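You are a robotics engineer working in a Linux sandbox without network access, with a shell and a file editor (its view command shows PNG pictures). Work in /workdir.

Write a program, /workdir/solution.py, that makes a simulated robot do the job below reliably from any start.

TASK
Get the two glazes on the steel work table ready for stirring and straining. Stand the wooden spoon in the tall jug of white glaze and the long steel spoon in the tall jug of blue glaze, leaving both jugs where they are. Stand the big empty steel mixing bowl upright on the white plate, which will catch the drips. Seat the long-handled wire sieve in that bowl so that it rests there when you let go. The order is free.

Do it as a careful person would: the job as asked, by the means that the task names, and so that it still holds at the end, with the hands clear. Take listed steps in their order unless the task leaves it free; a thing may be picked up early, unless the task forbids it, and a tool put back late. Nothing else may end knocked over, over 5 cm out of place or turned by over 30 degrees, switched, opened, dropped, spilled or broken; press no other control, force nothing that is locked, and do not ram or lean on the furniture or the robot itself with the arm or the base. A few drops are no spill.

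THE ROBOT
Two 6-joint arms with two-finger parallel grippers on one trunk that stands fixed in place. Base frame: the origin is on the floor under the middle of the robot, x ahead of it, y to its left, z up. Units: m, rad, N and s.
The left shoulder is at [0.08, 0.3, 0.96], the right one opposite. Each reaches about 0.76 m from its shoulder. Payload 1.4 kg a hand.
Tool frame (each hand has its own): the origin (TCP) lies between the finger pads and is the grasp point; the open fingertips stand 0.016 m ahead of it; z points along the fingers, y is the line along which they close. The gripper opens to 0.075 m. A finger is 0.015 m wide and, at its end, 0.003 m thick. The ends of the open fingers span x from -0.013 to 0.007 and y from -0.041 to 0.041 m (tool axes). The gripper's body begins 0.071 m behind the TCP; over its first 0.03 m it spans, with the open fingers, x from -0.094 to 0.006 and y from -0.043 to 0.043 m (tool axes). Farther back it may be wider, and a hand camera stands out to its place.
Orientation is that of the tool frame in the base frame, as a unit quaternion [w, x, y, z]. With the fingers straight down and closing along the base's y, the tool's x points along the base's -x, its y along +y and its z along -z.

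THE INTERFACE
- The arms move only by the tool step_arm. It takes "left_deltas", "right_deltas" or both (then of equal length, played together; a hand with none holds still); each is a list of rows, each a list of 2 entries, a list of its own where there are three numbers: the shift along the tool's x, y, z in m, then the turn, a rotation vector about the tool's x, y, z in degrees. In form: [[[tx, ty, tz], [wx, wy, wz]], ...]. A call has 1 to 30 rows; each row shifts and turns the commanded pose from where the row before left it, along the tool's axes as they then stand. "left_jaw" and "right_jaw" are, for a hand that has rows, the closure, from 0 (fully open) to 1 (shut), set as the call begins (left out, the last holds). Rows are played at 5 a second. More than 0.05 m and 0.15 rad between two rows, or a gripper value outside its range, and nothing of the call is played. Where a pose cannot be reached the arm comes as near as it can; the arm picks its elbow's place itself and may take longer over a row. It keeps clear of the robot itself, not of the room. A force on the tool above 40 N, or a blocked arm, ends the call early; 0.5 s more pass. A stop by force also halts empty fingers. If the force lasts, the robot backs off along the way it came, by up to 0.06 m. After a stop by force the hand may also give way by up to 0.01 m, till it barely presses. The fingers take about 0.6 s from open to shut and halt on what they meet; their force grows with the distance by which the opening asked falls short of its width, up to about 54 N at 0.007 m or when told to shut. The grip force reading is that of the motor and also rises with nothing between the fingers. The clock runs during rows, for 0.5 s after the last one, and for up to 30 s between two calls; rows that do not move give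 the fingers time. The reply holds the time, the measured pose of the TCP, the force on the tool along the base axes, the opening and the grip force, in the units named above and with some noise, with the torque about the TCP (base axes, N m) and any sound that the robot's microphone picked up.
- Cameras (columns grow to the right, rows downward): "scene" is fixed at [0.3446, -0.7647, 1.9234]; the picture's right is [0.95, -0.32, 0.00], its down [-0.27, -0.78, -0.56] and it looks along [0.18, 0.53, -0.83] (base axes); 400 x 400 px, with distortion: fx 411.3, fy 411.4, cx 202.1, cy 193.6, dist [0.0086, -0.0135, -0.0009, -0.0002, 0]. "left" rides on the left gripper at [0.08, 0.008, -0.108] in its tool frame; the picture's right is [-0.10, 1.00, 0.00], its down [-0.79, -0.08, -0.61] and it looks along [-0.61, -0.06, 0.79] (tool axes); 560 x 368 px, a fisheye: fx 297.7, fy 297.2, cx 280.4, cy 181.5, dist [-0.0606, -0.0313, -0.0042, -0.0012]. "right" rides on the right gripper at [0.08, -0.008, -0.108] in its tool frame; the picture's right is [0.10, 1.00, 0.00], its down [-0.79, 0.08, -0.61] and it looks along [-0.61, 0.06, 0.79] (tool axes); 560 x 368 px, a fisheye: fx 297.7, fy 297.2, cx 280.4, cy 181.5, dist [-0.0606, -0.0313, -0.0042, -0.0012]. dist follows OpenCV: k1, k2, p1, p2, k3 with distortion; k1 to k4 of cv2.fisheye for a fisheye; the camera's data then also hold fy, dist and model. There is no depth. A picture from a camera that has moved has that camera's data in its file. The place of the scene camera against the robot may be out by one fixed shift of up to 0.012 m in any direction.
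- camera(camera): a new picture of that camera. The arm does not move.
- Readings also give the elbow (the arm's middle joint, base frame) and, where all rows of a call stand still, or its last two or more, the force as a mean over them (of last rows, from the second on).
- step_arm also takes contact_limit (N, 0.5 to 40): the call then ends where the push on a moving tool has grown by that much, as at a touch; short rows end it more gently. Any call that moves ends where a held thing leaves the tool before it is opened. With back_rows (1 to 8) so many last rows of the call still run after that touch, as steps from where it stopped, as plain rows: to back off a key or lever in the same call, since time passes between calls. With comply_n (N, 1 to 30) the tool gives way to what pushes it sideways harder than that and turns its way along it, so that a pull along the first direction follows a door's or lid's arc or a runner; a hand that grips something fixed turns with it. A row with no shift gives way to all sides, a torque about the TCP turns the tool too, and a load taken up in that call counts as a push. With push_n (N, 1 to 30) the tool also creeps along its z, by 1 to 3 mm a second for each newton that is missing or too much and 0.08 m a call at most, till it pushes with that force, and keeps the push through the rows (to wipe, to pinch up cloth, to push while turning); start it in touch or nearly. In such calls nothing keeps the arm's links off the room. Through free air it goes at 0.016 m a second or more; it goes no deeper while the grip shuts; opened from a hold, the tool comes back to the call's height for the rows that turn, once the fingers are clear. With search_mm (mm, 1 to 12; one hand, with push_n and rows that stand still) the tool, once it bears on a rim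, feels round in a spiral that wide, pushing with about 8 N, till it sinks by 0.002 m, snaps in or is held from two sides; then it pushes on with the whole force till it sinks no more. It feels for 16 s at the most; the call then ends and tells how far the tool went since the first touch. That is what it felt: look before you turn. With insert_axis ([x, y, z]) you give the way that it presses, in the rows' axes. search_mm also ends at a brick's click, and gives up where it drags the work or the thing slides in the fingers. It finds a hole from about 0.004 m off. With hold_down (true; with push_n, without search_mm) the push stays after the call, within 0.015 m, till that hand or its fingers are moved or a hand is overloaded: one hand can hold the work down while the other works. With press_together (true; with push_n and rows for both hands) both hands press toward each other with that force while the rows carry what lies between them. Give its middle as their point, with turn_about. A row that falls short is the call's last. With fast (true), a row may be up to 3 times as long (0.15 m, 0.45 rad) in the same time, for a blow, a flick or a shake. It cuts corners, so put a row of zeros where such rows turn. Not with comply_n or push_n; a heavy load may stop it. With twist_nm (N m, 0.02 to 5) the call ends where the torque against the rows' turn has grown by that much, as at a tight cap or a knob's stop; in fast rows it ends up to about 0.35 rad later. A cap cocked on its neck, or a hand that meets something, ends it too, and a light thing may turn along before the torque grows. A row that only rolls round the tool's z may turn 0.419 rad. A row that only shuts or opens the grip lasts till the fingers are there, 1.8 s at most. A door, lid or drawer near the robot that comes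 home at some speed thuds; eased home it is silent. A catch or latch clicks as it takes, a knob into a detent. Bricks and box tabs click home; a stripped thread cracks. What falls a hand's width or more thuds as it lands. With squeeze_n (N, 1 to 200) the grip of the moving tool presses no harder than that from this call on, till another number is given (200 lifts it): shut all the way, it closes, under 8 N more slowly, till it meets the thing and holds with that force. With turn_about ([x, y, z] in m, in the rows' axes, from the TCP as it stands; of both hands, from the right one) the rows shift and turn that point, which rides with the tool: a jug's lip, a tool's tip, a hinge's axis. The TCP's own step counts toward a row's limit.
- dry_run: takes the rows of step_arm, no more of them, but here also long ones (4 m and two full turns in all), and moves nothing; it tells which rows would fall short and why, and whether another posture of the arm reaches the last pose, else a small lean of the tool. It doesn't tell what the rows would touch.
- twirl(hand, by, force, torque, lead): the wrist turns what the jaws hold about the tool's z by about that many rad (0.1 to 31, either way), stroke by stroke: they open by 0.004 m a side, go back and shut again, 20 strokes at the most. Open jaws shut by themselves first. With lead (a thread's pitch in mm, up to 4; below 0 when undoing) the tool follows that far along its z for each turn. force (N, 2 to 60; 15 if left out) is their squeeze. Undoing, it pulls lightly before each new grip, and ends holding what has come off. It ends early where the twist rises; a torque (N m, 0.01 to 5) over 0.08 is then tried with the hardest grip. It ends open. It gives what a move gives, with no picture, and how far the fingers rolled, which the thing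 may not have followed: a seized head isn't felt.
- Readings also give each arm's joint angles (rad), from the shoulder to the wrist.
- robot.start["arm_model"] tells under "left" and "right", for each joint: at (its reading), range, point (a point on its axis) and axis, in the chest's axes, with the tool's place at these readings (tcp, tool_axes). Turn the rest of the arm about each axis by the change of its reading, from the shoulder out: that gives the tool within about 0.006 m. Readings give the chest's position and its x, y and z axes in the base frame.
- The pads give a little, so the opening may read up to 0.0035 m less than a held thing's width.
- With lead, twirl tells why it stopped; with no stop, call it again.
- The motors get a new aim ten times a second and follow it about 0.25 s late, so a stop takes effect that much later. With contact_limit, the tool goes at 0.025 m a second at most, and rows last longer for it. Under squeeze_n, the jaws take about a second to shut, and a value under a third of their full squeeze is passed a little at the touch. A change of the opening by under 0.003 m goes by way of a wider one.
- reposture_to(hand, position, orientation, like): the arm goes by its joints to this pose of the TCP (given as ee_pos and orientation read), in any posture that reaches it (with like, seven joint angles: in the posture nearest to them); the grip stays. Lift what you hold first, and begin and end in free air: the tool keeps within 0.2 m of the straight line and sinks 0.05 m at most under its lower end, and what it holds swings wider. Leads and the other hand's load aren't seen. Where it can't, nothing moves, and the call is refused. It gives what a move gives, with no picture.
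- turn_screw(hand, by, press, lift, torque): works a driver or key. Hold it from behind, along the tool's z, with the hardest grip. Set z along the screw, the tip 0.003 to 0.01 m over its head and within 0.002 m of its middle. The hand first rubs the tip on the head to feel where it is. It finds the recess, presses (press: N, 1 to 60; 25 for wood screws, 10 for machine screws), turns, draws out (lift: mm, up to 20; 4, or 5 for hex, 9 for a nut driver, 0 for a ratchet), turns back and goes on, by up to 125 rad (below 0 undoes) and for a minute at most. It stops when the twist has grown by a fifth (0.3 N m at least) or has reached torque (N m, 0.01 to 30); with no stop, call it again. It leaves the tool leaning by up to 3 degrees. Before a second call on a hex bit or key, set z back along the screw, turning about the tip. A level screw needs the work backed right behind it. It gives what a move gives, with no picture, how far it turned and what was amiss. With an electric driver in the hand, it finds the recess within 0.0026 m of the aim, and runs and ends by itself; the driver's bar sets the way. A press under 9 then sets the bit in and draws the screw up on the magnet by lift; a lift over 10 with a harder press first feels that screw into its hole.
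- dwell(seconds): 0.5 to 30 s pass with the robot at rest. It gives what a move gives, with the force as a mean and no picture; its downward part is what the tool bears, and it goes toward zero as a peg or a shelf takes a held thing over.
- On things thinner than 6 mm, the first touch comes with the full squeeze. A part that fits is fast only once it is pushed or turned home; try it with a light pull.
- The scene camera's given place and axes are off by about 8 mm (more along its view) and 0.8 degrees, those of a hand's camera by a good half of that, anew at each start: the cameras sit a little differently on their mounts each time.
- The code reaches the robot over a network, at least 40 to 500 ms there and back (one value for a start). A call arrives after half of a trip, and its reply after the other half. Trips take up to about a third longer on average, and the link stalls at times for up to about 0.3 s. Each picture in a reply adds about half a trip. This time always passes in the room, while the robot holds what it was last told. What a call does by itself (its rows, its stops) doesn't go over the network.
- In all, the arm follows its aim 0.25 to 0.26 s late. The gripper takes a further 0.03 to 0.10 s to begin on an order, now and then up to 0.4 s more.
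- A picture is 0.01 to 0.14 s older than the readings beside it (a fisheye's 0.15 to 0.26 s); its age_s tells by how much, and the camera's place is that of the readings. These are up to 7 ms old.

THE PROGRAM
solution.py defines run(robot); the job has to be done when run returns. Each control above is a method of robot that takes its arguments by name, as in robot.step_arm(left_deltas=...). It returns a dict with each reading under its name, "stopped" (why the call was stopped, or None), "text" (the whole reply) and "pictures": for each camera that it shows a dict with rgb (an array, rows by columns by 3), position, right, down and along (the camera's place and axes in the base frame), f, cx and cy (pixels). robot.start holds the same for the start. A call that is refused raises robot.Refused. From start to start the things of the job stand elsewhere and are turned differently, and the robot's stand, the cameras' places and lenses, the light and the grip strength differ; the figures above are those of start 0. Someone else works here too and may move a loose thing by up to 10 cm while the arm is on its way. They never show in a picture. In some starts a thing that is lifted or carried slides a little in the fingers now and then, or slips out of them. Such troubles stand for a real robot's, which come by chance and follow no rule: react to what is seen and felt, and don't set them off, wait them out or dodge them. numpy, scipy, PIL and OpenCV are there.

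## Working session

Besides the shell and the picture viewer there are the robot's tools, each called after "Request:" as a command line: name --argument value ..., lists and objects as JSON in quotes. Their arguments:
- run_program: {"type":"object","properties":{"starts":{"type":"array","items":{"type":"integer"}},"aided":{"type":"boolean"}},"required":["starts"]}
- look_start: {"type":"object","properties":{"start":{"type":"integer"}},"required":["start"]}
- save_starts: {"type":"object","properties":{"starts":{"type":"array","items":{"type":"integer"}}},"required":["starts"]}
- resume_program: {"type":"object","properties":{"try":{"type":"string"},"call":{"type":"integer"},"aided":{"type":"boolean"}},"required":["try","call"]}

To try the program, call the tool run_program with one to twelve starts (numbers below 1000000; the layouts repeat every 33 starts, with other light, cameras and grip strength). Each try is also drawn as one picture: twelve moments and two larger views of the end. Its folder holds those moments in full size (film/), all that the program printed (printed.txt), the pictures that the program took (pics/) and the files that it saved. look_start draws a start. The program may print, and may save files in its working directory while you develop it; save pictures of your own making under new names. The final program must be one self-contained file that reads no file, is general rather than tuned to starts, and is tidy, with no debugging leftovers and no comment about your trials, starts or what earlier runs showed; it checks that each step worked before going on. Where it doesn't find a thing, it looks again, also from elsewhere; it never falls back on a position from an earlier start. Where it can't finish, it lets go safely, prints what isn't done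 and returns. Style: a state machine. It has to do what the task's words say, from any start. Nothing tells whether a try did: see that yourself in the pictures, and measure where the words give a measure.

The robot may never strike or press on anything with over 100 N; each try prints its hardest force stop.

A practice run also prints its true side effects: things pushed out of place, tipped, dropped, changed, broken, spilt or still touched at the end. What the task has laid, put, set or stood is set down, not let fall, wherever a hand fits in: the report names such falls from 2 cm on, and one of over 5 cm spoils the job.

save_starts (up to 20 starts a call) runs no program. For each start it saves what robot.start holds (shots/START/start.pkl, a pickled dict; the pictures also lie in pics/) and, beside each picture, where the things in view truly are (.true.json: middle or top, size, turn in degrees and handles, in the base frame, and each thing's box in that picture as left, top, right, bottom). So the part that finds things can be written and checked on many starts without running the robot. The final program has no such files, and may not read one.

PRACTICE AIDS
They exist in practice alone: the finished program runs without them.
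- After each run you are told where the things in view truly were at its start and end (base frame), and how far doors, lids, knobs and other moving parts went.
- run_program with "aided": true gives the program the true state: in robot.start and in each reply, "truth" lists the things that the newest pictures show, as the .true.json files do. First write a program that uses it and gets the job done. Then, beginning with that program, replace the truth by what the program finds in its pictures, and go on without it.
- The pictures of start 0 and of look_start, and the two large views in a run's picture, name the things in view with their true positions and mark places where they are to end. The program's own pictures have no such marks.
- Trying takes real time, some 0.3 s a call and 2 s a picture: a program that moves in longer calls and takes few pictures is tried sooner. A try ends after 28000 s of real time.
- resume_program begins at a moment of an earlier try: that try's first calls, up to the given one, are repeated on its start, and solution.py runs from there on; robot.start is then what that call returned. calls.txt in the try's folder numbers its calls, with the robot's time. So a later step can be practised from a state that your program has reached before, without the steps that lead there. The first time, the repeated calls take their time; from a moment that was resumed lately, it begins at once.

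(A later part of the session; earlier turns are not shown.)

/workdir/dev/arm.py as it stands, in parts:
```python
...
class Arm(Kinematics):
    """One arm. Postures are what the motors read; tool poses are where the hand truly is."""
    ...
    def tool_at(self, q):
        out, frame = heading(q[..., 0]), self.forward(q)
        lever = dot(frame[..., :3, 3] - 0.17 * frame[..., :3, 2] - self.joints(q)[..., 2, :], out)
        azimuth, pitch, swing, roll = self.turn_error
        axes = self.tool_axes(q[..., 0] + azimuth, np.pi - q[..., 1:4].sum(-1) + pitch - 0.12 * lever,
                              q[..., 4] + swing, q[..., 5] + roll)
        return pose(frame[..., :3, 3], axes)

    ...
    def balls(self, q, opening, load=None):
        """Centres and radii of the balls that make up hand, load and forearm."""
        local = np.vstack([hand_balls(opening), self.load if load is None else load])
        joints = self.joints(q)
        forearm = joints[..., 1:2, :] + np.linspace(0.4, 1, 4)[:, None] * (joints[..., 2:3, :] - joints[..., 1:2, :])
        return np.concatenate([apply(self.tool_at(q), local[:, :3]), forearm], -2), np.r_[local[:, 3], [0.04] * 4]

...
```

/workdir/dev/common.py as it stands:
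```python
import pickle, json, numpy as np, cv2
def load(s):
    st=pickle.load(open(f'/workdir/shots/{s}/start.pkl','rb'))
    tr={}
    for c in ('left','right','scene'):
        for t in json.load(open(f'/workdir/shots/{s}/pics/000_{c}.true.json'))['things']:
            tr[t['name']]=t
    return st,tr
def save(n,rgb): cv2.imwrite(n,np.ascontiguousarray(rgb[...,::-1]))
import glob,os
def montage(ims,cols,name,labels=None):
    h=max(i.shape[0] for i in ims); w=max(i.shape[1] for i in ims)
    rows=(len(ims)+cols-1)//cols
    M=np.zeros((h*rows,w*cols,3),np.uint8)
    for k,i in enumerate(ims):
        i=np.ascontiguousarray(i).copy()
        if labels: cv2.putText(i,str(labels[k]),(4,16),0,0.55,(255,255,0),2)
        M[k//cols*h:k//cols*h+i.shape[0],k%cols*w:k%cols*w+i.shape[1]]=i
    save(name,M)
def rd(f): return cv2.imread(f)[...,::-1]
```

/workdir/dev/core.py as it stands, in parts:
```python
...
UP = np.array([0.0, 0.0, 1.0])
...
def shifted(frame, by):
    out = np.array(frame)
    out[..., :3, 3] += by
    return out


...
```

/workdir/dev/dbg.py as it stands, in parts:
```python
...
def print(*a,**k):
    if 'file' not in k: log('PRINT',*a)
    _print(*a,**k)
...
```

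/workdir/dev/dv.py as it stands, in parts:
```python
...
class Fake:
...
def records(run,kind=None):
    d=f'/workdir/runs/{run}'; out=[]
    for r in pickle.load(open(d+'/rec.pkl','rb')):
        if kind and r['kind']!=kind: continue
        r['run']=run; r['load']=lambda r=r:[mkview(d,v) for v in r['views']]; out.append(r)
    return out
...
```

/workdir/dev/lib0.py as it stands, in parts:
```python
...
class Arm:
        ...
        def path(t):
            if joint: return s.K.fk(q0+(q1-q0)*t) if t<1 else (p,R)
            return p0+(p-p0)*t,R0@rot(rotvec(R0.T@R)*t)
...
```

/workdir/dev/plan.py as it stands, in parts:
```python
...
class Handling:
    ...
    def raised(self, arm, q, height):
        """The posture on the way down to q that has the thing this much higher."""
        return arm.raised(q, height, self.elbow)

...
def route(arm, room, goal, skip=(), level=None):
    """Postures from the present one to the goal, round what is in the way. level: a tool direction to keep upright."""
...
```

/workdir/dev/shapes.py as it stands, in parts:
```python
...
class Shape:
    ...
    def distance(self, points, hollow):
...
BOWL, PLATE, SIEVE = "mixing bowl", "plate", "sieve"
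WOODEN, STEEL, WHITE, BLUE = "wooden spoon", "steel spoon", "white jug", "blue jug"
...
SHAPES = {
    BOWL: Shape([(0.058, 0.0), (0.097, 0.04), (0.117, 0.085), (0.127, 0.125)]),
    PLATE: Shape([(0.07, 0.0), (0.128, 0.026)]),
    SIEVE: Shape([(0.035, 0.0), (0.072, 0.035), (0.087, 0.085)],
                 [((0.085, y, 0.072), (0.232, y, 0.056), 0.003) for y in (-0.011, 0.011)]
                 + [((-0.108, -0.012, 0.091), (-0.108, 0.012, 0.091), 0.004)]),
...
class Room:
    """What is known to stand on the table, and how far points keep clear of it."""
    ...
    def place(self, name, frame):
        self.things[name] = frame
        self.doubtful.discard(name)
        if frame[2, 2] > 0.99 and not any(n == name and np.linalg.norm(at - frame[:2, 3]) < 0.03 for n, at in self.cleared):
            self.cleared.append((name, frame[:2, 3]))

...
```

```bash
cd /workdir/dev && cat job.py; cat v8.py; cat b_stand.py; cat mk.sh
```

```text
class State(enum.Enum):
    SURVEY = enum.auto()
    CHOOSE = enum.auto()
    LOCATE = enum.auto()
    APPROACH = enum.auto()
    AIM = enum.auto()
    GRASP = enum.auto()
    RIGHT = enum.auto()
    TURN = enum.auto()
    CARRY = enum.auto()
    ALIGN = enum.auto()
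    PLACE = enum.auto()
    VERIFY = enum.auto()
    RECOVER = enum.auto()
    REVIEW = enum.auto()
    FINISH = enum.auto()
    END = enum.auto()


NARROW = 0.004
HELD = {BOWL: (0.003, 0.025), WOODEN: (0.006, 0.02), STEEL: (0.0007, 0.02), SIEVE: (0.001, 0.025)}
SWEEP = {"right": (-55, -30, -5, 20, 45), "left": (50, 25, 0, -28)}
MOST_TRIES = 8


class Job:
    """The state machine. Each state is a method that returns the next state or raises Setback."""

    def __init__(self, robot):
        self.arms, self.room = [Arm(robot, "right"), Arm(robot, "left")], Room()
        self.arms[0].other, self.arms[1].other = self.arms[::-1]
        self.eyes = Eyes(robot, self.arms, self.room)
        self.tries, self.queried, self.reviewed = collections.Counter(), {}, False
        self.arm, self.name, self.way, self.grasp, self.placing = self.arms[0], None, None, None, None
        self.trail = []

    def run(self):
        state = State.SURVEY
        while state is not State.END:
            try:
                state = getattr(self, "on_" + state.name.lower())()
            except Setback as why:
                print(f"{state.name}: {why}")
                state = State.END if state is State.FINISH else State.CHOOSE if state is State.RECOVER else State.RECOVER
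        for name, target in TARGET.items():
            if not self.room.settled(name):
                print(f"Not done: the {name} is not seen {'on' if target == PLATE else 'in'} the {target}.")

    def on_survey(self):
        for arm in self.arms:
            up = arm.solve(shifted(arm.home, UP * max(0.0, 1.0 - arm.home[2, 3])))[0]
            self.move(arm, [up, arm.raised(up, 0.1), arm.inverse(arm.aim(45 * np.sign(arm.base[1]), 0.26, 1.2, 50, 0, 0))[0]], opening=NARROW)
        views = []
        for arm in self.arms:
            own = self.sweep(arm, SWEEP[arm.hand])
            arm.calibrate(own)
            views += own
        missing = [name for name in SURE if not self.eyes.search(name, views)]
        views.append(self.eyes.align())
        for name in missing:
            self.eyes.search(name, views)
        self.eyes.search_bottles(views)
        return State.CHOOSE

    def on_choose(self):
        left = [name for name in TARGET if not self.room.settled(name) and self.tries[name] < MOST_TRIES
                and (name != SIEVE or self.room.settled(BOWL))]
        if not left:
            return State.FINISH if self.reviewed else State.REVIEW
        self.name = min(left, key=lambda name: self.tries[name] // (MOST_TRIES // 2))
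        self.tries[self.name] += 1
        return State.LOCATE

    def on_locate(self):
        for name in (BLUE, WHITE, TARGET[self.name], self.name):
            if name not in self.room.things or name in self.room.doubtful:
                self.find(name)
        if self.room.settled(self.name) or (self.name == SIEVE and not self.room.settled(BOWL)):
            return State.CHOOSE
        return State.APPROACH

    def on_approach(self):
        self.arm, self.way, self.grasp = self.plan()
        self.go(self.arm, self.picking(HOVER), self.way.opening)
        return State.AIM

    def on_aim(self):
        arm, name = self.arm, self.name
        for height in (HOVER, HOVER / 2):
            self.move(arm, [arm.trimmed(self.picking(height))], 0.015)
            arm.settle(self.picking(height), 0.004)
            view = self.eyes.look(arm)
            self.room.place(name, self.confirm(name, [view, self.eyes.look()]))
        if name == SIEVE:
            self.room.place(name, self.eyes.sighted(name, view, self.grasp))
        return State.GRASP

    def on_grasp(self):
        arm, name = self.arm, self.name
        arm.settle(self.picking(HOVER / 2))
        self.move(arm, [arm.trimmed(self.picking(0.02))], 0.015)
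        arm.follow([arm.trimmed(self.picking(-0.012 * (name in LENGTH)))], 0.006)
        arm.grip(0.0)
        if not HELD[name][0] < arm.reading("opening") < HELD[name][1]:
            raise Setback(f"the fingers have not shut on the {name}")
        return State.CARRY if self.way.target else State.RIGHT if name == SIEVE else State.TURN

    def on_right(self):
        self.room.doubtful.add(SIEVE)
        self.draw_in()
        self.arm.follow([self.arm.trimmed(self.picking())], 0.006)
        self.let_go(0.08, self.way.release)
        return State.CHOOSE

    def on_turn(self):
        arm, name, room = self.arm, self.name, self.room
        goal = best_placing(arm, room, name, self.way, self.grasp)[2]
        if goal is None:
            raise Setback(f"no room to turn the {name}")
        path = arm.solve(blend(room.things[name], goal, np.linspace(0, 1, 7)) @ self.grasp)[0]
        stop = arm.follow([*arm.raised(path, 0.018), path[-1]], 0.012)
        room.place(name, arm.tool() @ np.linalg.inv(self.grasp) if stop else goal)
        room.doubtful.add(name)
        self.let_go(0.08, self.way.release)
        return State.CHOOSE

    def on_carry(self):
        arm, name = self.arm, self.name
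        self.trail, self.placing = [self.picking()], None
        self.room.doubtful.add(name)
        if name == SIEVE:
            self.draw_in()
        self.carry([arm.raised(arm.aimed(), HOVER)], 0.012)
        self.bring_over()
        return State.ALIGN

    def on_align(self):
        arm, name = self.arm, self.name
        for _ in range(3):
            views = self.regard_load()
            load = apply(arm.tool(), held_balls(name, self.grasp)[:, :3])
            self.confirm(TARGET[name], [view.without([load]) for view in views])
            if self.bring_over() < 0.1:
                break
        return State.PLACE

    def on_place(self):
        arm, name, q = self.arm, self.name, self.placing
        arm.settle(self.way.raised(arm, q, self.way.drop), 0.004)
        self.carry([arm.trimmed(self.way.raised(arm, q, 0.035))], 0.02)
        self.room.place(name, arm.tool_at(q) @ np.linalg.inv(self.grasp))
        if not arm.follow([arm.trimmed(q)], 0.006) and name != SIEVE:
            arm.follow([arm.raised(q, -0.008)], 0.006)
        self.let_go(0.14 if name in LENGTH else 0.08, self.way.release)
        return State.VERIFY

    def on_verify(self):
        self.room.doubtful.add(self.name)
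        self.eyes.check(self.name, self.look_at(TARGET[self.name], (-15, 15)))
        return State.CHOOSE

    def on_recover(self):
        arm = self.arm
        if self.trail and arm.reading("opening") > HELD[self.name][0]:
            self.put_back()
        if self.name in self.room.things:
            self.room.doubtful.add(self.name)
        self.let_go(max(TABLE + 0.25 - arm.tool()[2, 3], 0.01) / 2, self.way.opening if self.way else NARROW)
        return State.CHOOSE

    def on_review(self):
        self.reviewed = True
        for pair in ((WOODEN, STEEL), (BOWL, SIEVE)):
            settled = [name for name in pair if self.room.settled(name)]
            views = self.look_at(TARGET[settled[0]], (-15, 15)) if settled else []
            for name in settled:
                self.eyes.check(name, views)
        return State.CHOOSE

    def on_finish(self):
        for arm in self.arms:
            self.go(arm, arm.parked)
        return State.END

    def plan(self):
        """The arm, the handling and the grasp for the present thing; it is turned first where that is easier."""
        room, name = self.room, self.name
        for arm in self.by_nearness(name):
            way = righting_handling(room) if overhangs(name, room.things[name]) else handling(room, name)
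            cost, grasp = best_grasp(arm, room, name, way)
            if cost > 2.5 and name in LENGTH:
                turning = turning_handling(arm, room, name, way)
                turning_cost, turning_grasp = best_grasp(arm, room, name, turning)
                if turning_cost + self.tries[name] < cost:
                    way, grasp = turning, turning_grasp
            if grasp is not None:
                return arm, way, grasp
        raise Setback(f"no way to take hold of the {name}")

    def confirm(self, name, views):
        """The thing's frame. Where it seems to have been moved it is sought anew, but only once for each place."""
        last, frame = self.room.things[name], self.eyes.recheck(name, views, name == self.name)
        if frame is None and np.linalg.norm(last[:3, 3] - self.queried.get(name, np.inf)) > 0.012:
            self.queried[name] = last[:3, 3]
            self.room.doubtful.add(name)
            raise Setback(f"the {name} is not where it was")
        return last if frame is None else frame

    def picking(self, height=0.0):
        return self.way.hovering(self.arm, self.room.things[self.name] @ self.grasp, height)

    def draw_in(self):
        """Takes the sieve to where it can't roll off the table before it goes any higher."""
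        arm, room = self.arm, self.room
        frames = low_way(arm, room, self.grasp, best_placing(arm, room, SIEVE, self.way, self.grasp)[2])
        self.carry(arm.trimmed(arm.solve(frames @ self.grasp)[0]), 0.012)
        room.things[SIEVE] = shifted(frames[-1], -SKIM * UP)
        self.trail = [self.picking(), arm.aimed()]
        self.regard_load()

    def regard_load(self):
        """Finds how the thing sits in the hand now. Returns the views."""
        views = self.eyes.watch() + ([] if self.name == BOWL else [self.eyes.look(self.arm)])
        grasp = self.eyes.held(self.arm, self.name, self.grasp, views)
        if grasp is None:
            raise Setback(f"the {self.name} is not seen in the hand")
        self.grasp = grasp
        return views

    def bring_over(self):
        """Carries the thing to above its target. Returns by how much the plan for setting it down has changed."""
        arm, name, before = self.arm, self.name, self.placing
        self.placing = best_placing(arm, self.room, name, handling(self.room, name, True), self.grasp, before)[1]
        if self.placing is None:
            raise Setback(f"no way to set the {name} down as it is held")
        change = np.inf if before is None else abs(self.placing - before).max()
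        if change >= 0.1:
            arm.load = held_balls(name, self.grasp)
            arm.load[:, 3] += 0.12 * np.linalg.norm(arm.load[:, :3], axis=1)
            level = None if name in LENGTH else self.grasp[2, :3]
            self.carry(route(arm, self.room, self.way.raised(arm, self.placing, self.way.drop + 0.03), (name,), level), 0.03)
        return change

    def carry(self, postures, step):
        self.trail += list(postures)
        self.move(self.arm, postures, step)
        if self.arm.reading("opening") < HELD[self.name][0]:
            raise Setback(f"the {self.name} has slipped out")

    def put_back(self):
        """Takes the held thing back the way it came, going on after a stop, and lowers it to where it lay."""
        arm, (start, *way) = self.arm, self.trail
        if self.name == SIEVE and arm.leeway(self.picking()) > 0.03:
            start = self.picking()
        for _ in range(5):
            nearest = np.linalg.norm(way - arm.posture(), axis=1).argmin()
            if not arm.follow(way[nearest::-1], 0.025):
                break
        arm.follow([start], 0.01)

    def let_go(self, rise, opening):
        arm = self.arm
        arm.load, self.trail = np.zeros((0, 4)), []
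        arm.grip(opening)
        arm.follow([arm.raised(arm.posture(), rise)], 0.015)

    def find(self, name):
        """Looks for the thing where it was last, then round that place, then over the whole table."""
        room, target = self.room, self.room.things.get(TARGET.get(name))
        rounds = [((-12, 12), 0.16), ((-35, -18, 0, 18, 35), 0.35)] if name in room.things else []
        for offsets, within in rounds + [(None, np.inf)]:
            views = self.look_at(name, offsets)
            if self.eyes.search(name, views, within):
                return
            if target is not None and (offsets is None or np.linalg.norm((room.things[name] - target)[:2, 3]) < 0.15):
                self.eyes.check(name, views)
                if room.settled(name):
                    return
        room.things.pop(name, None)
        self.tries[self.name] += 2
        raise Setback(f"the {name} is nowhere to be seen")

    def look_at(self, name, offsets):
        """Views of a thing's place from these azimuths beside it; without offsets, of the whole table."""
        if offsets is None:
            views = [view for arm in self.arms for view in self.sweep(arm, np.add(SWEEP[arm.hand], 8))]
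        else:
            arm = self.by_nearness(name)[0]
            views = self.sweep(arm, np.degrees(bearing(self.room.things[name][:3, 3] - arm.base)) + offsets)
        return views + self.eyes.watch()

    def sweep(self, arm, azimuths):
        """Views from above, with the camera on either side of the hand, and from the front. The arm ends parked."""
        poses = [arm.aim(azimuth, 0.41, 1.28, 62, -18, -110) for azimuth in azimuths]
        poses += [arm.aim(azimuth, 0.27, 1.23, 50, 0, 0) for azimuth in (azimuths[-1], azimuths[0])]
        poses += [arm.aim(azimuth, 0.41, 1.28, 62, 18, 110) for azimuth in azimuths]
        views = []
        for frame in poses:
            self.go(arm, arm.inverse(frame)[0], NARROW)
            views.append(self.eyes.look(arm))
        self.go(arm, arm.parked)
        return views

    def by_nearness(self, name):
        return sorted(self.arms, key=lambda arm: np.linalg.norm(self.room.things[name][:3, 3] - arm.base))

    def go(self, arm, posture, opening=None):
        """Takes an empty hand to the posture, with the other arm out of the way."""
        if not arm.other.is_parked():
            self.move(arm.other, route(arm.other, self.room, arm.other.parked))
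        self.arm = arm
        self.move(arm, route(arm, self.room, posture), opening=opening)

    def move(self, arm, postures, step=0.04, **options):
        stop = arm.follow(postures, step, **options)
        if stop:
            raise Setback(stop)


def run(robot):
    Job(robot).run()
ax=np.linspace((-0.12,0,0.004),(0.04,0,0.017),10)
def around(ax,d): return steps(WARM,np.vstack([ax]*4),np.vstack([ax+o for o in ([0,d,0],[0,-d,0],[0,0,d],[0,0,-d])]))
hp=handle_parts(STEEL,4)
nk=steps(BUSY, NECK, NECK + np.repeat([0.03 * UP, -0.03 * UP], 4, 0))
L0=V['now']; LW=Looks([*hp[:3],nk,around(ax,0.02)]); LH=Looks(hp[:3]); LHW=Looks([*hp[:3],around(ax,0.02)])
vary=lambda frame: nudged(frame @ moved(-0.07, 0, 0.008))(frame)
def fine(looks,step=4.0,count=8,spread=(0.004, 0.005, 0.005, 25, 3, 3)):
    def f(e,name,views):
        jug=e.room.things[TARGET[name]]
        ar, foot, aside, roll = grid(np.arange(0, 360, step), (-0.04, -0.015, 0.01), (-0.12,0,0.12), np.arange(0, 180, 45.0))
        rimpt=moved(0.06,0,0.2)
        frames = (jug @ turned(2, ar) @ rimpt@turned(0,np.degrees(aside))@np.linalg.inv(rimpt)@ moved(foot, 0, 0.008) @ turned(1, 90 + np.degrees((0.058 - foot) / 0.2))
                  @ turned(0, roll) @ moved(-LENGTH[name] / 2, 0, -0.008))
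        return looks.best_fit(views, looks.best_few(views, frames, count),vary,spread)
    return f
def oracle(looks):
    def f(e,name,views):
        t=r['truth'][name]; c=np.array(t['centre']); x=unit(c-t['handles'][0])
        if c[2]<1: return None,0
        y=unit(np.cross(UP,x)); F=pose(c,np.column_stack([x,y,np.cross(x,y)]))
        return looks.best_fit(views,F@turned(0,np.arange(0,360,45.0))@moved(0,0,-0.011),vary,(0.004,0.005,0.005,25,3,3))
    return f
V={'now':L0,'oracle':oracle(L0),'oracleH':oracle(LH),'fine':fine(L0),'fineW':fine(LW),'fineH':fine(LH),'fineHW':fine(LHW)}
def steadied(e,name,views):
    if getattr(steadied,'k',None) is views: return steadied.v
    out=[]; jug=e.room.things[name]
    for view in views:
        seen=LOOKS[name].refine([view],nudged(view.frame)(jug),(0.002,0.002,0.005,1.2,1.2,0.5))
        v=copy.copy(view); v.frame=jug@np.linalg.inv(seen)@view.frame; out.append(v)
    steadied.k,steadied.v=views,out
    return out
def st(f): return lambda e,name,views:f(e,name,steadied(e,TARGET[name],views))
def plain(looks):
    def f(e,name,views):
        STANDING_LOOKS[name]=looks; e.standing(name,views); return last['r']
    return f
V={'s_now':st(plain(L0)),'s_warm':st(plain(LW)),'s_fineW':st(fine(LW)),'s_HW':st(plain(LHW))}
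wm=around(ax,0.02)
V={'a':plain(Looks([hp[0],hp[2],nk,wm])),'b':plain(Looks([hp[0],np.vstack(hp[1:3]),nk,wm])),'c':plain(Looks([hp[0],np.vstack(hp[1:3]),nk])),'d':plain(Looks([hp[0],np.vstack(hp[1:3]),nk,around(ax[3:],0.02)]))}
from dv import *
import sys
bf=Looks.best_fit; last={}
def spy(s,*a,**k): last['r']=bf(s,*a,**k); return last['r']
Looks.best_fit=spy
RUNS=sorted(os.path.basename(d) for d in glob.glob('/workdir/runs/'+sys.argv[1]) if os.path.exists(d+'/rec.pkl'))
name=STEEL if sys.argv[2]=='s' else WOODEN
V={'now':STANDING_LOOKS[name]}
if len(sys.argv)>3: exec(open(sys.argv[3]).read())
res=collections.defaultdict(list)
for run in RUNS:
    seen=set()
    for r in records(run):
        if r['kind'] not in('standing','search') or len(r['views'])<6 or len(r['views'])>13 or r['n'] in seen or TARGET[name] not in r['things']: continue
        t=r['truth'][name]; pos=t['centre'][2]>1.0
        if r['kind']=='search' and (r['args'][0]!=BOWL or r['truth'][BOWL]['centre'][1]<0): continue
        seen.add(r['n']); vs=r['load'](); e=eyes_for(r); o=f"{run} {r['n']} {r['kind']} {str(r['args'][0])[:6]} {'POS' if pos else 'neg'}"
        for k,L in V.items():
            if callable(L): F,b=L(e,name,vs)
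            else: STANDING_LOOKS[name]=L; e.standing(name,vs); F,b=last['r']
            o+=' | %.2f'%b
            if pos: o+=' %3.0f'%np.linalg.norm(perr(name,F,t)[0])
            res[k,pos].append(b)
        if '-v' in sys.argv: print(o)
for k in V: print(k,np.sort(res[k,True]),np.sort(res[k,False])[::-1][:8])
#!/bin/bash
cd /workdir/dev
cat "$@" > ../solution.py
```

```bash
cd /workdir/dev && mkdir -p bak21 && cp core.py shapes.py vis.py outl.py eyes.py arm.py plan.py job.py bak21/ && cat dbg.py | head -120; ls ../runs/032_start326; grep -n "MOVED" ../runs/032_start326/printed.txt | head -20
```

```text
# ---------------- development wrapper
import pickle, time
NAMES={'steel mixing bowl':(BOWL,0),'white plate':(PLATE,0),'sieve':(SIEVE,-0.061),'wooden spoon':(WOODEN,0),'serving spoon':(STEEL,0),'white glaze jug':(WHITE,0.0185),'blue glaze jug':(BLUE,0.0185)}
np.set_printoptions(precision=3,suppress=True,linewidth=200)
G=dict(n=0,truth={},t=0,last=None,rec=[],views={},fit=None)
def log(*a):
    with open('log.txt','a') as f: print(*a,file=f)
class Proxy:
    def __init__(s,r): s.r=r; s.start=r.start; s.Refused=r.Refused; s.note(r.start)
    def note(s,r):
        G['t']=r.get('time_s',G['t']); t=r.get('truth') or []
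        if isinstance(t,dict): t=t.get('things',t)
        for a in t:
            if a['name'] in NAMES:
                n=NAMES[a['name']][0]; o=G['truth'].get(n); a=dict(a,n=G['n'])
                if o and n!=G.get('busy') and (np.linalg.norm(np.subtract(a['centre'],o['centre']))>(0.015 if n==G.get('near') else 0.004) or abs((a['yaw']-o['yaw']+180)%360-180)>8): log('    !!MOVED',n,o['centre'],o['yaw'],o['tilt'],'->',a['centre'],a['yaw'],a['tilt'],'calls',o['n'],G['n'])
                G['truth'][n]=a
    def __getattr__(s,k):
        def f(**kw):
            r=getattr(s.r,k)(**kw); G['n']+=1; s.note(r)
            snd=[(a,b) for a,b in r.items() if 'sound' in a or 'heard' in a]
            if r.get('stopped') or snd: log('    STOP',G['n'],str(r.get('stopped'))[:70],snd or '')
            return r
        return f
def err(name,F):
    t=G['truth'].get(name)
    if F is None: return 'None'
    o='at %s yaw %.0f tilt %.0f'%(F[:3,3],np.degrees(bearing(F[:3,0])),np.degrees(np.arccos(np.clip(F[2,2],-1,1))))
    if not t: return o
    off={v[0]:v[1] for v in NAMES.values()}[name]
    c=apply(F,np.array([[-off,0,t['size'][2]/2]]))[0]
    o+=' ERR %s'%((c-t['centre'])*1000).round()
    if 'handles' in t:
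        h={WOODEN:(-0.059,0,0.006),STEEL:(-0.037,0,0.010),SIEVE:(0.169,0,0.061)}[name]
        o+=' h %s'%((apply(F,np.array([h]))[0]-t['handles'][0])*1000).round()
    return o+' true yaw %.0f tilt %.0f age %d'%(t['yaw'],t['tilt'],G['n']-t['n'])
def wrap(cls,name,after,before=None):
    f=getattr(cls,name)
    def g(s,*a,**k):
        b=before and before(s,*a,**k); r=f(s,*a,**k); after(s,r,b,*a,**k); return r
    setattr(cls,name,g)
def _look(s,r,b,arm=None): r.index=G['n']; r.camera=arm.hand if arm else 'scene'
wrap(Eyes,'look',_look)
def _fit(s,r,b,*a,**k): G['fit']=r
wrap(Looks,'best_fit',_fit)
def _ev(s,r,b,*a): G['ev']=r
wrap(Looks,'evidence',_ev)
def keep(kind):
    def before(s,*a,**k):
        views=[x for x in a if isinstance(x,list)][0]; vs=[]
        for v in views:
            d={k:x for k,x in v.__dict__.items() if k not in('rgb','fields','free')}; d['free']=cv2.imencode('.png',v.free)[1]; vs.append(d)
        args=[(x.hand,x.tool(),x.reading('opening')) if isinstance(x,Arm) else x for x in a if not isinstance(x,list)]
        G['rec'].append(dict(kind=kind,n=G['n'],views=vs,args=args,things=dict(s.room.things),doubtful=set(s.room.doubtful),truth=dict(G['truth'])))
        return time.process_time()
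    return before
def dt(b): return '%.1fs'%(time.process_time()-b)
wrap(Eyes,'search',lambda s,r,b,name,*a:log('  search',name,r,'%.2f'%G['fit'][1],err(name,s.room.things[name] if r else G['fit'][0]),dt(b)),keep('search'))
wrap(Eyes,'search_bottles',lambda s,r,b,*a:log('  bottles',*[f[:2,3] for f in s.room.bottles]),keep('bottles'))
wrap(Eyes,'recheck',lambda s,r,b,name,*a:log('  recheck',name,'%.2f'%G['pl'],'seen %.0f'%G['ev'][1].sum(),err(name,r)),keep('recheck'))
def _held(s,r,b,arm,name,grasp,views):
    d=np.linalg.inv(grasp)@np.linalg.inv(G['fit'][0])@arm.tool(); d=np.linalg.inv(d)
    log('  held',name,'%.2f'%G['fit'][1],'shift',(d[:3,3]*1000).round(),'turn',np.degrees(rotvec(d[:3,:3])).round(),'open',arm.reading('opening'),err(name,G['fit'][0]),dt(b))
wrap(Eyes,'held',_held,keep('held'))
def _sg(s,r,b,name,view,grasp):
    d=np.linalg.inv(s.room.things[name]@grasp)@G['fit'][0]@grasp; a,n=G['ev'].sum((1,2)); log('  sighted %.2f of %.0f'%(a/(n+1e-3),n),(d[:3,3]*1000).round(),err(name,r))
wrap(Eyes,'sighted',_sg)
wrap(Job,'draw_in',lambda s,r,b:log('  drawn in',err(SIEVE,s.room.things[SIEVE]),'open',s.arm.reading('opening')))
wrap(Eyes,'standing',lambda s,r,b,name,*a:log('  standing',name,'%.2f'%G['fit'][1],err(name,G['fit'][0])),keep('standing'))
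wrap(Eyes,'seated',lambda s,r,b,*a:log('  seated','%.2f'%G['fit'][1],err(SIEVE,G['fit'][0])),keep('seated'))
wrap(Eyes,'align',lambda s,r,b:log('  aligned',r.camera,(s.correction[:3,3]*1000).round(),np.degrees(rotvec(s.correction[:3,:3])).round(1)))
def _pl(s,r,b,*a): G['pl']=r
wrap(Looks,'plausibility',_pl)
wrap(Arm,'calibrate',lambda s,r,b,v:log('  calibrated',s.hand,np.degrees(s.turn_error).round(1)))
wrap(Arm,'grip',lambda s,r,b,o,*a:log('  grip',o,*a,'->',s.reading('opening'),'call',G['n']))
wrap(Job,'plan',lambda s,r,b:log('  plan',r[0].hand,'TURN' if r[1].target is None else 'direct',r[2][:3,3],r[2][:3,2].round(2),np.degrees(r[0].solve(s.room.things[s.name]@r[2])[0]).round(),dt(b)),lambda s:time.process_time())
wrap(Job,'bring_over',lambda s,r,b:log('  over change %.2f'%r,np.degrees(s.placing).round(),dt(b)),lambda s:time.process_time())
def _state(k):
    def before(s):
        G['busy']=s.name if k in('carry','align','place','turn','right','verify') else None
        G['near']=s.name if k=='grasp' else None
        if k!='choose': log(k.upper(),s.name,'call',G['n'],'t',G['t'])
    wrap(Job,'on_'+k,lambda *a:None,before)
for _k in State:
    if _k is not State.END: _state(_k.name.lower())
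_print=print
def print(*a,**k):
    if 'file' not in k: log('PRINT',*a)
    _print(*a,**k)
def run(robot):
    job=Job(Proxy(robot))
    try: job.run()
    finally:
        pickle.dump(G['rec'],open('rec.pkl','wb')); log('END',G['n'],G['t'],dict(job.tries),'cpu %.0f'%time.process_time())
calls.txt
film
film.png
log.txt
pics
printed.txt
rec.pkl
solution.py
```

```bash
cd /workdir/dev && cut -c1-230 ../runs/032_start326/log.txt | grep -v "^  search\|^  recheck" | head -120
```

```text
SURVEY None call 0 t 0.0
  calibrated right [ 1.4 -3.7 -0.8  2.4]
  calibrated left [-0.2 -1.3  0.9  2.8]
  aligned scene [-1. -2. -6.] [ 0.   0.5 -0.1]
  bottles [ 0.425 -0.812] [ 0.437 -0.758] [ 0.422 -0.704]
LOCATE mixing bowl call 50 t 83.9
APPROACH mixing bowl call 50 t 83.9
  plan right direct [-0.119  0.     0.1  ] [ 0.21 -0.13 -0.97] [-30.  32.  47.  84.  -0.  60.] 0.4s
AIM mixing bowl call 51 t 121.3
    !!MOVED mixing bowl [0.6, -0.5, 0.962] 90.0 0 -> [0.654, -0.473, 0.962] 90.0 0 calls 54 55
PRINT AIM: the mixing bowl is not where it was
RECOVER mixing bowl call 57 t 124.8
  grip 0.05 -> 0.05 call 58
LOCATE mixing bowl call 59 t 128.6
APPROACH mixing bowl call 75 t 154.5
  plan right direct [-0.112  0.041  0.1  ] [ 0.24  0.05 -0.97] [-24.  39.  37.  88.   9.  86.] 0.4s
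AIM mixing bowl call 76 t 162.3
GRASP mixing bowl call 82 t 165.7
  grip 0.0 -> 0.0163 call 86
CARRY mixing bowl call 86 t 172.4
  over change inf [ 43.  24.  60.  78.   5. 102.] 0.5s
ALIGN mixing bowl call 88 t 181.2
  held mixing bowl 0.28 shift [ -4.  -5. -12.] turn [-1.  4.  3.] open 0.014 at [0.434 0.086 1.067] yaw 47 tilt 16 ERR [-12.  -2.  14.] true yaw 141 tilt 20 age 0 0.3s
  over change 0.07 [ 45.  27.  56.  80.   1. 101.] 0.1s
PLACE mixing bowl call 90 t 181.2
  grip 0.05 -> 0.05 call 97
VERIFY mixing bowl call 98 t 197.7
    !!MOVED blue jug [0.442, -0.118, 1.0] 16.0 0 -> [0.445, -0.125, 1.0] 24.0 0 calls 98 99
LOCATE wooden spoon call 115 t 226.7
APPROACH wooden spoon call 115 t 226.7
  plan right direct [-0.101  0.     0.02 ] [-0.26  0.05 -0.96] [-39.  35.  58.  77. -13.  49.] 1.4s
AIM wooden spoon call 116 t 235.2
GRASP wooden spoon call 122 t 238.7
  grip 0.0 -> 0.0112 call 126
CARRY wooden spoon call 126 t 246.0
    STOP 127 stopped in row 12 (right hand): the held thing left the tool; the comm 
PRINT CARRY: stopped in row 12 (right hand): the held thing left the tool; the commanded pose is now the measured one
RECOVER wooden spoon call 127 t 248.8
  grip 0.036 -> 0.036 call 128
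LOCATE wooden spoon call 129 t 252.8
APPROACH wooden spoon call 145 t 278.6
  plan right direct [-0.101  0.     0.02 ] [-0.26  0.05 -0.96] [-38.  37.  55.  78. -13.  48.] 1.4s
AIM wooden spoon call 146 t 287.4
GRASP wooden spoon call 152 t 290.8
  grip 0.0 -> 0.011 call 158
CARRY wooden spoon call 158 t 300.8
PRINT CARRY: the wooden spoon has slipped out
RECOVER wooden spoon call 159 t 304.0
    !!MOVED wooden spoon [0.419, -0.497, 0.921] 90.0 14 -> [0.418, -0.499, 0.908] 90.0 13 calls 159 160
  grip 0.036 -> 0.036 call 160
LOCATE wooden spoon call 161 t 307.5
APPROACH wooden spoon call 177 t 333.7
  plan right direct [-0.101  0.     0.02 ] [-0.26  0.05 -0.96] [-40.  40.  49.  80. -13.  47.] 0.9s
AIM wooden spoon call 178 t 341.9
GRASP wooden spoon call 185 t 346.6
  grip 0.0 -> 0.011 call 190
CARRY wooden spoon call 190 t 354.9
  over change inf [-22. -21. 138. -63.  50.  23.] 0.3s
ALIGN wooden spoon call 193 t 366.2
  held wooden spoon 0.39 shift [ 4.  2. -2.] turn [-1. -1. -1.] open 0.011 at [ 0.326 -0.231  1.321] yaw -14 tilt 117 ERR [-8.  5.  1.] h [-7.  3.  2.] true yaw -16 tilt 111 age 0 0.4s
  over change 0.09 [-22. -22. 136. -58.  50.  22.] 0.0s
PLACE wooden spoon call 196 t 366.2
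  grip 0.036 -> 0.0362 call 202
VERIFY wooden spoon call 203 t 383.1
  standing wooden spoon 0.67 at [ 0.415 -0.287  1.042] yaw 25 tilt 112 ERR [-13.  -3.   2.] h [-10.  -3.   4.] true yaw 24 tilt 119 age 0
LOCATE steel spoon call 219 t 408.6
APPROACH steel spoon call 219 t 408.6
  plan right direct [-0.086  0.     0.018] [-0.17 -0.   -0.98] [-37.  53.  28.  90.  -7.  52.] 0.4s
AIM steel spoon call 220 t 416.4
GRASP steel spoon call 228 t 422.5
  grip 0.0 -> 0.0158 call 234
CARRY steel spoon call 234 t 432.1
    STOP 236 stopped in row 11 (right hand): the held thing left the tool; the comm 
PRINT CARRY: stopped in row 11 (right hand): the held thing left the tool; the commanded pose is now the measured one
RECOVER steel spoon call 236 t 438.3
  grip 0.036 -> 0.036 call 237
LOCATE steel spoon call 238 t 441.6
APPROACH steel spoon call 254 t 467.1
  plan right TURN [0.024 0.    0.023] [-0.17 -0.25 -0.95] [-36.  50.  35.  74.   3.  48.] 1.3s
AIM steel spoon call 255 t 475.8
GRASP steel spoon call 262 t 480.5
  grip 0.0 -> 0.0077 call 268
TURN steel spoon call 268 t 490.6
  grip 0.036 -> 0.0357 call 270
LOCATE steel spoon call 271 t 500.7
APPROACH steel spoon call 288 t 528.6
  plan right direct [-0.096  0.     0.018] [ 0. -0. -1.] [-43.  35.  60.  82.   1.  85.] 0.4s
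AIM steel spoon call 289 t 537.6
GRASP steel spoon call 295 t 541.0
  grip 0.0 -> 0.0158 call 301
CARRY steel spoon call 301 t 550.8
  over change inf [ 28. -25. 134. -33.  -3.  -3.] 0.3s
ALIGN steel spoon call 304 t 561.6
  held steel spoon 0.39 shift [1. 1. 9.] turn [ 1. -2.  1.] open 0.0158 at [ 0.38  -0.148  1.32 ] yaw 30 tilt 136 ERR [-3.  5. 13.] h [-2.  4. 13.] true yaw 28 tilt 136 age 0 0.4s
  over change 0.10 [ 27. -28. 134. -28.  -2.  -4.] 0.0s
PLACE steel spoon call 307 t 561.6
  grip 0.036 -> 0.0357 call 313
VERIFY steel spoon call 314 t 577.5
  standing steel spoon 0.42 at [ 0.423 -0.124  1.036] yaw 26 tilt 105 ERR [-8.  5. -0.] h [-6.  6. -0.] true yaw 28 tilt 108 age 0
LOCATE sieve call 330 t 602.8
APPROACH sieve call 330 t 602.8
  plan left direct [0.051 0.063 0.059] [-0.03 -0.32 -0.95] [ 29.  11.  84.  67. -11. -28.] 0.3s
AIM sieve call 331 t 609.5
  sighted 0.79 of 55 [ 1.  3. -4.] at [0.459 0.378 0.899] yaw 89 tilt 0 ERR [-2.  5. -0.] h [-2.  5. -1.] true yaw 90 tilt 0 age 0
GRASP sieve call 337 t 613.1
  grip 0.0 -> 0.005 call 341
CARRY sieve call 341 t 620.1
  held sieve 0.29 shift [-2.  1.  2.] turn [-1.  2. -2.] open 0.005 at [0.507 0.385 0.906] yaw 92 tilt 5 ERR [ 7. -2.  4.] h [16. -1.  5.] true yaw 97 tilt 7 age 0 0.4s
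  drawn in at [0.519 0.378 0.9  ] yaw 90 tilt 0 ERR [17. -9. -1.] h [28. -9.  1.] true yaw 97 tilt 7 age 0 open 0.005
  over change inf [-24.  13.  73.  81.  27. -70.] 0.3s
ALIGN sieve call 347 t 629.5
  held sieve 0.33 shift [ 3.  6. -1.] turn [-1. -2. -3.] open 0.004 at [0.44  0.185 1.104] yaw 100 tilt 26 ERR [2. 1. 4.] h [7. 2. 4.] true yaw 104 tilt 24 age 0 0.4s
  over change 0.07 [-23.  14.  71.  81.  25. -66.] 0.0s
PLACE sieve call 350 t 629.5
  grip 0.018 -> 0.018 call 354
VERIFY sieve call 355 t 640.7
  seated 0.65 at [0.475 0.163 0.931] yaw 93 tilt 23 ERR [-4.  2.  7.] h [-2.  4.  5.] true yaw 94 tilt 25 age 0
REVIEW sieve call 371 t 662.0
  standing wooden spoon 0.65 at [ 0.407 -0.293  1.038] yaw 24 tilt 71 ERR [-10.  -3.   4.] h [-11.  -3.   4.] true yaw 24 tilt 119 age 0
  standing steel spoon 0.46 at [ 0.42  -0.12   1.036] yaw 30 tilt 103 ERR [-14.  13.  -1.] h [-11.  14.  -1.] true yaw 28 tilt 108 age 0
```

```bash
cd /workdir/dev && sed -n 92,102p ../runs/032_start326/calls.txt | cut -c1-400; grep -n "blue jug" ../runs/032_start326/log.txt | head; ls ../runs/032_start326/pics | sed -n 25,60p; cat dv.py
```

```text
92 185.7 s step_arm
93 186.8 s step_arm
94 188.6 s step_arm
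95 191.4 s step_arm
96 193.7 s step_arm
97 195.6 s step_arm
98 197.7 s step_arm
99 203.1 s step_arm
100 208.3 s step_arm
101 208.3 s camera
102 210.5 s step_arm
5:  search blue jug True 0.52 at [ 0.456 -0.109  0.9  ] yaw 15 tilt 0 ERR [-4.  5.  0.] true yaw 16 tilt 0 age 0 3.8s
41:    !!MOVED blue jug [0.442, -0.118, 1.0] 16.0 0 -> [0.445, -0.125, 1.0] 24.0 0 calls 98 99
127:  recheck blue jug 0.95 seen 273 at [ 0.456 -0.113  0.9  ] yaw 15 tilt 0 ERR [-7.  8.  0.] true yaw 24 tilt 0 age 0
132:  recheck blue jug 0.95 seen 1529 at [ 0.457 -0.111  0.9  ] yaw 15 tilt 0 ERR [-6.  9.  0.] true yaw 24 tilt 0 age 0
159:  recheck blue jug 0.59 seen 955 at [ 0.458 -0.11   0.9  ] yaw 15 tilt 0 ERR [-5. 10.  0.] true yaw 24 tilt 0 age 0
028_right.json
028_right.png
031_right.json
031_right.png
033_right.json
033_right.png
038_left.json
038_left.png
040_left.json
040_left.png
042_left.json
042_left.png
045_left.json
045_left.png
047_left.json
047_left.png
050_left.json
050_left.png
052_left.json
052_left.png
055_left.json
055_left.png
057_left.json
057_left.png
059_left.json
059_left.png
062_scene.json
062_scene.png
066_right.json
066_right.png
067_scene.json
067_scene.png
069_right.json
069_right.png
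070_scene.json
070_scene.png
from common import *
import time
for f in ('core','shapes','vis','outl','eyes','arm','plan','job','aid'): exec(compile(open(f'/workdir/dev/{f}.py').read(),f+'.py','exec'))
np.set_printoptions(precision=2,suppress=True,linewidth=200)
class Fake:
    def __init__(s,st): s.start=st
def pics(run,cam):
    d=glob.glob(f'/workdir/runs/{run}')[0]; out=[]
    for f in sorted(glob.glob(d+f'/pics/*_{cam}.png')):
        p=json.load(open(f[:-4]+'.json')); p['rgb']=np.ascontiguousarray(rd(f)); p['file']=f; out.append(p)
    return out
def draw(im,view,w,F,col,sc=1):
    a,b=(view.project(apply(F,w[:,k:k+3])) for k in (0,3))
    for p,q in zip((a+.5)*sc-.5,(b+.5)*sc-.5):
        if max(abs(p).max(),abs(q).max())<3000: cv2.line(im,tuple(np.int32(p*16)),tuple(np.int32(q*16)),col,1,cv2.LINE_AA,4)
SURV=(0,1,7,11,27,32,3,5,13,14,19,22,29,36)
def survey(s):
    st,tr=load(s); A={h:Arm(Fake(st),h) for h in ('right','left')}; V={}
    cf=f'/tmp/cal{s}.pkl'; C=pickle.load(open(cf,'rb')) if os.path.exists(cf) else {}
    run=[r for r in (f'008_start{s}',f'012_start{s}') if os.path.exists('/workdir/runs/'+r)][0]
    for h,a in A.items():
        a.reply={h+'_opening':0.004}
        if h in C: a.turn_error,a.mount=C[h]
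        V[h]=[a.view(p) for p in pics(run,h)[1:]]
        if h not in C: a.calibrate(V[h]); C[h]=(a.turn_error,a.mount)
    pickle.dump(C,open(cf,'wb')); V['scene']=View(pics(run,'scene')[-1])
    return st,tr,A,V
def records(run,kind=None):
    d=f'/workdir/runs/{run}'; out=[]
    for r in pickle.load(open(d+'/rec.pkl','rb')):
        if kind and r['kind']!=kind: continue
        r['run']=run; r['load']=lambda r=r:[mkview(d,v) for v in r['views']]; out.append(r)
    return out
def mkview(d,v):
    w=View.__new__(View); w.__dict__.update(v); w.free=cv2.imdecode(v['free'],0); w.fields={}
    cams=[int(l.split()[0]) for l in open(d+'/calls.txt') if l.split()[-1]=='camera']
    files=[f for f in sorted(glob.glob(d+'/pics/*.png'),key=lambda f:int(os.path.basename(f).split('_')[0])) if not os.path.basename(f).startswith('000')]
    w.file=files[cams.index(v['index'])]; assert v['camera'] in w.file
    w.rgb=np.ascontiguousarray(rd(w.file)); return w
def shown(v,sc=1):
    im=v.rgb.copy(); im[v.free==0]=(im[v.free==0]*0.6+[0,0,90]).astype(np.uint8); return cv2.resize(im,None,fx=sc,fy=sc,interpolation=cv2.INTER_CUBIC)
class Hand:
    def __init__(s,a): s.hand,s.T,s.o=a
    def tool(s): return s.T
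    def reading(s,k): return s.o
def eyes_for(r):
    e=Eyes.__new__(Eyes); e.room=Room(); e.room.things=dict(r['things']); e.room.doubtful=set(r['doubtful']); st,_=load(0); e.arms=[Arm(Fake(st),h) for h in('right','left')]; return e
def edges(name): return LOOKS[name].probes[LOOKS[name].probes[:,7]==0]
OFF={v[0]:v[1] for v in NAMES.values()}
HND={WOODEN:(-0.059,0,0.006),STEEL:(-0.037,0,0.010),SIEVE:(0.169,0,0.061)}
def perr(name,F,t):
    """error (mm) of centre and, for handled things, of the far end"""
    c=apply(F,np.array([[-OFF[name],0,t['size'][2]/2]]))[0]-t['centre']
    if name not in HND: return c*1000,c*1000
    h=apply(F,np.array([HND[name]]))[0]-t['handles'][0]
    k=(LENGTH[name]/2/-HND[name][0]) if name in LENGTH else 0.061/0.108
    return c*1000,(c+(c-h)*k)*1000
def corr_of(run):
    out={}
    for l in open(f'/workdir/runs/{run}/log.txt'):
        if 'aligned' in l:
            a=[np.array(x.split(']')[0].split(),float) for x in l.split('[')[1:]]; out[l.split()[1]]=pose(a[0]/1000,rot(np.radians(a[1])))
    return out
```

```bash
cd /workdir/dev && cat > q1.py <<'E'
from dv import *
run='032_start326'
rs=records(run)
print([(r['kind'],r['n']) for r in rs][:24])
st,_=load(326%33) if os.path.exists('/workdir/shots/%d'%(326%33)) else load(0)
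A={h:Arm(Fake(st),h) for h in('right','left')}
a=A['right']; b=A['left']; a.other=b; b.other=a
a.turn_error=np.radians([1.4,-3.7,-.8,2.4])
r=[r for r in rs if r['kind']=='held'][0]
room=Room()
for n,F in r['things'].items(): room.place(n,F)
room.place(BOWL,shifted(room.things[PLATE],0.005*UP))
q=np.radians([45,27,56,80,1,101.]); q=a.raised(q,0.08)
a.posture=lambda:q; b.posture=lambda:b.parked; a.jaw=0.05
for arm in (a,b): arm.reply={arm.hand+'_opening':0.05}
p=route(a,room,a.parked)
pts,rad=a.balls(p,0.05)
F=room.things[BLUE]; print(F[:3,3])
for k in range(len(p)):
    d=SHAPES[BLUE].distance((pts[k]-F[:3,3])@F[:3,:3],False)-rad
    i=d.argmin(); print(k,np.degrees(p[k]).round(),'gap %.3f'%d[i],pts[k,i].round(3),rad[i].round(3),i,a.tool_at(p[k])[:3,3].round(3))
E
OMP_NUM_THREADS=1 python3 q1.py; cat common.py | head -30
```

```text
[('search', 49), ('search', 49), ('search', 49), ('search', 49), ('search', 49), ('search', 49), ('search', 49), ('bottles', 50), ('recheck', 54), ('recheck', 57), ('search', 75), ('recheck', 79), ('recheck', 82), ('held', 90), ('recheck', 90), ('search', 115), ('recheck', 119), ('recheck', 122), ('search', 145), ('recheck', 149), ('recheck', 152), ('search', 177), ('recheck', 181), ('recheck', 185)]
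[ 0.46 -0.11  0.9 ]
0 [41. 15. 54. 81.  5. 95.] gap 0.043 [ 0.36 -0.06  1.13] 0.012 37 [0.36 0.04 1.1 ]
1 [37. 13. 52. 81.  8. 88.] gap 0.040 [ 0.37 -0.06  1.14] 0.01 33 [0.37 0.02 1.13]
2 [33. 12. 51. 82. 12. 82.] gap 0.041 [ 0.38 -0.05  1.14] 0.006 26 [ 0.38 -0.    1.15]
3 [29. 10. 50. 82. 15. 75.] gap 0.042 [ 0.38 -0.06  1.14] 0.004 23 [ 0.38 -0.03  1.16]
4 [25.  9. 49. 82. 18. 68.] gap 0.046 [ 0.39 -0.06  1.15] 0.002 20 [ 0.39 -0.05  1.18]
5 [21.  8. 48. 82. 21. 62.] gap 0.057 [ 0.4  -0.09  1.16] 0.002 20 [ 0.39 -0.07  1.19]
6 [17.  7. 47. 83. 25. 54.] gap 0.068 [ 0.39 -0.1   1.17] 0.002 19 [ 0.4  -0.09  1.2 ]
7 [12.  6. 46. 83. 27. 47.] gap 0.078 [ 0.4  -0.12  1.18] 0.002 19 [ 0.4  -0.12  1.21]
8 [ 8.  4. 46. 82. 30. 40.] gap 0.086 [ 0.4  -0.15  1.19] 0.002 19 [ 0.4  -0.14  1.22]
9 [ 4.  3. 46. 82. 33. 32.] gap 0.096 [ 0.41 -0.18  1.2 ] 0.002 19 [ 0.41 -0.17  1.23]
10 [-1.  3. 45. 82. 36. 25.] gap 0.109 [ 0.41 -0.2   1.21] 0.002 19 [ 0.41 -0.19  1.24]
11 [-5.  2. 45. 82. 38. 17.] gap 0.125 [ 0.42 -0.23  1.22] 0.002 19 [ 0.41 -0.22  1.24]
12 [-9.  1. 45. 81. 41.  9.] gap 0.145 [ 0.42 -0.25  1.22] 0.002 19 [ 0.41 -0.24  1.25]
13 [-14.  -0.  45.  81.  44.   1.] gap 0.166 [ 0.42 -0.28  1.23] 0.002 19 [ 0.41 -0.27  1.25]
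14 [-18.  -1.  45.  81.  46.  -6.] gap 0.182 [ 0.4  -0.26  1.26] 0.002 0 [ 0.4  -0.29  1.26]
15 [-23.  -1.  45.  81.  49. -14.] gap 0.198 [ 0.4  -0.28  1.26] 0.002 0 [ 0.4  -0.31  1.26]
16 [-27.  -2.  44.  81.  51. -21.] gap 0.215 [ 0.39 -0.31  1.27] 0.002 0 [ 0.4  -0.34  1.27]
17 [-31.  -3.  44.  81.  54. -28.] gap 0.233 [ 0.39 -0.33  1.27] 0.002 0 [ 0.39 -0.36  1.28]
18 [-36.  -3.  44.  82.  57. -36.] gap 0.252 [ 0.38 -0.35  1.27] 0.002 0 [ 0.38 -0.38  1.28]
19 [-40.  -4.  43.  82.  60. -43.] gap 0.270 [ 0.37 -0.37  1.28] 0.002 0 [ 0.38 -0.4   1.29]
20 [-44.  -4.  43.  83.  63. -50.] gap 0.289 [ 0.37 -0.39  1.28] 0.002 0 [ 0.37 -0.41  1.3 ]
21 [-48.  -4.  42.  83.  66. -56.] gap 0.308 [ 0.36 -0.4   1.29] 0.002 0 [ 0.36 -0.43  1.31]
22 [-53.  -4.  42.  84.  68. -63.] gap 0.326 [ 0.35 -0.42  1.3 ] 0.002 0 [ 0.35 -0.45  1.31]
23 [-57.  -4.  42.  85.  71. -70.] gap 0.345 [ 0.34 -0.44  1.3 ] 0.002 0 [ 0.34 -0.46  1.32]
import pickle, json, numpy as np, cv2
def load(s):
    st=pickle.load(open(f'/workdir/shots/{s}/start.pkl','rb'))
    tr={}
    for c in ('left','right','scene'):
        for t in json.load(open(f'/workdir/shots/{s}/pics/000_{c}.true.json'))['things']:
            tr[t['name']]=t
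    return st,tr
def save(n,rgb): cv2.imwrite(n,np.ascontiguousarray(rgb[...,::-1]))
import glob,os
def montage(ims,cols,name,labels=None):
    h=max(i.shape[0] for i in ims); w=max(i.shape[1] for i in ims)
    rows=(len(ims)+cols-1)//cols
    M=np.zeros((h*rows,w*cols,3),np.uint8)
    for k,i in enumerate(ims):
        i=np.ascontiguousarray(i).copy()
        if labels: cv2.putText(i,str(labels[k]),(4,16),0,0.55,(255,255,0),2)
        M[k//cols*h:k//cols*h+i.shape[0],k%cols*w:k%cols*w+i.shape[1]]=i
    save(name,M)
def rd(f): return cv2.imread(f)[...,::-1]
```

```bash
cd /workdir/runs && grep -H "MOVED \(blue\|white\) jug" 02[5-9]*/log.txt 03*/log.txt | cut -c1-200; sed -n 1,3p 032_start326/calls.txt; ls 032_start326/film; cat 032_start326/printed.txt | head -30
```

```text
032_start326/log.txt:    !!MOVED blue jug [0.442, -0.118, 1.0] 16.0 0 -> [0.445, -0.125, 1.0] 24.0 0 calls 98 99
1 3.8 s step_arm
2 6.9 s step_arm
3 10.5 s step_arm
00_0s.png
01_56s.png
02_125s.png
03_176s.png
04_239s.png
05_334s.png
06_419s.png
07_477s.png
08_539s.png
09_603s.png
10_630s.png
11_724s.png
AIM: the mixing bowl is not where it was
CARRY: stopped in row 12 (right hand): the held thing left the tool; the commanded pose is now the measured one
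CARRY: the wooden spoon has slipped out
CARRY: stopped in row 11 (right hand): the held thing left the tool; the commanded pose is now the measured one
```

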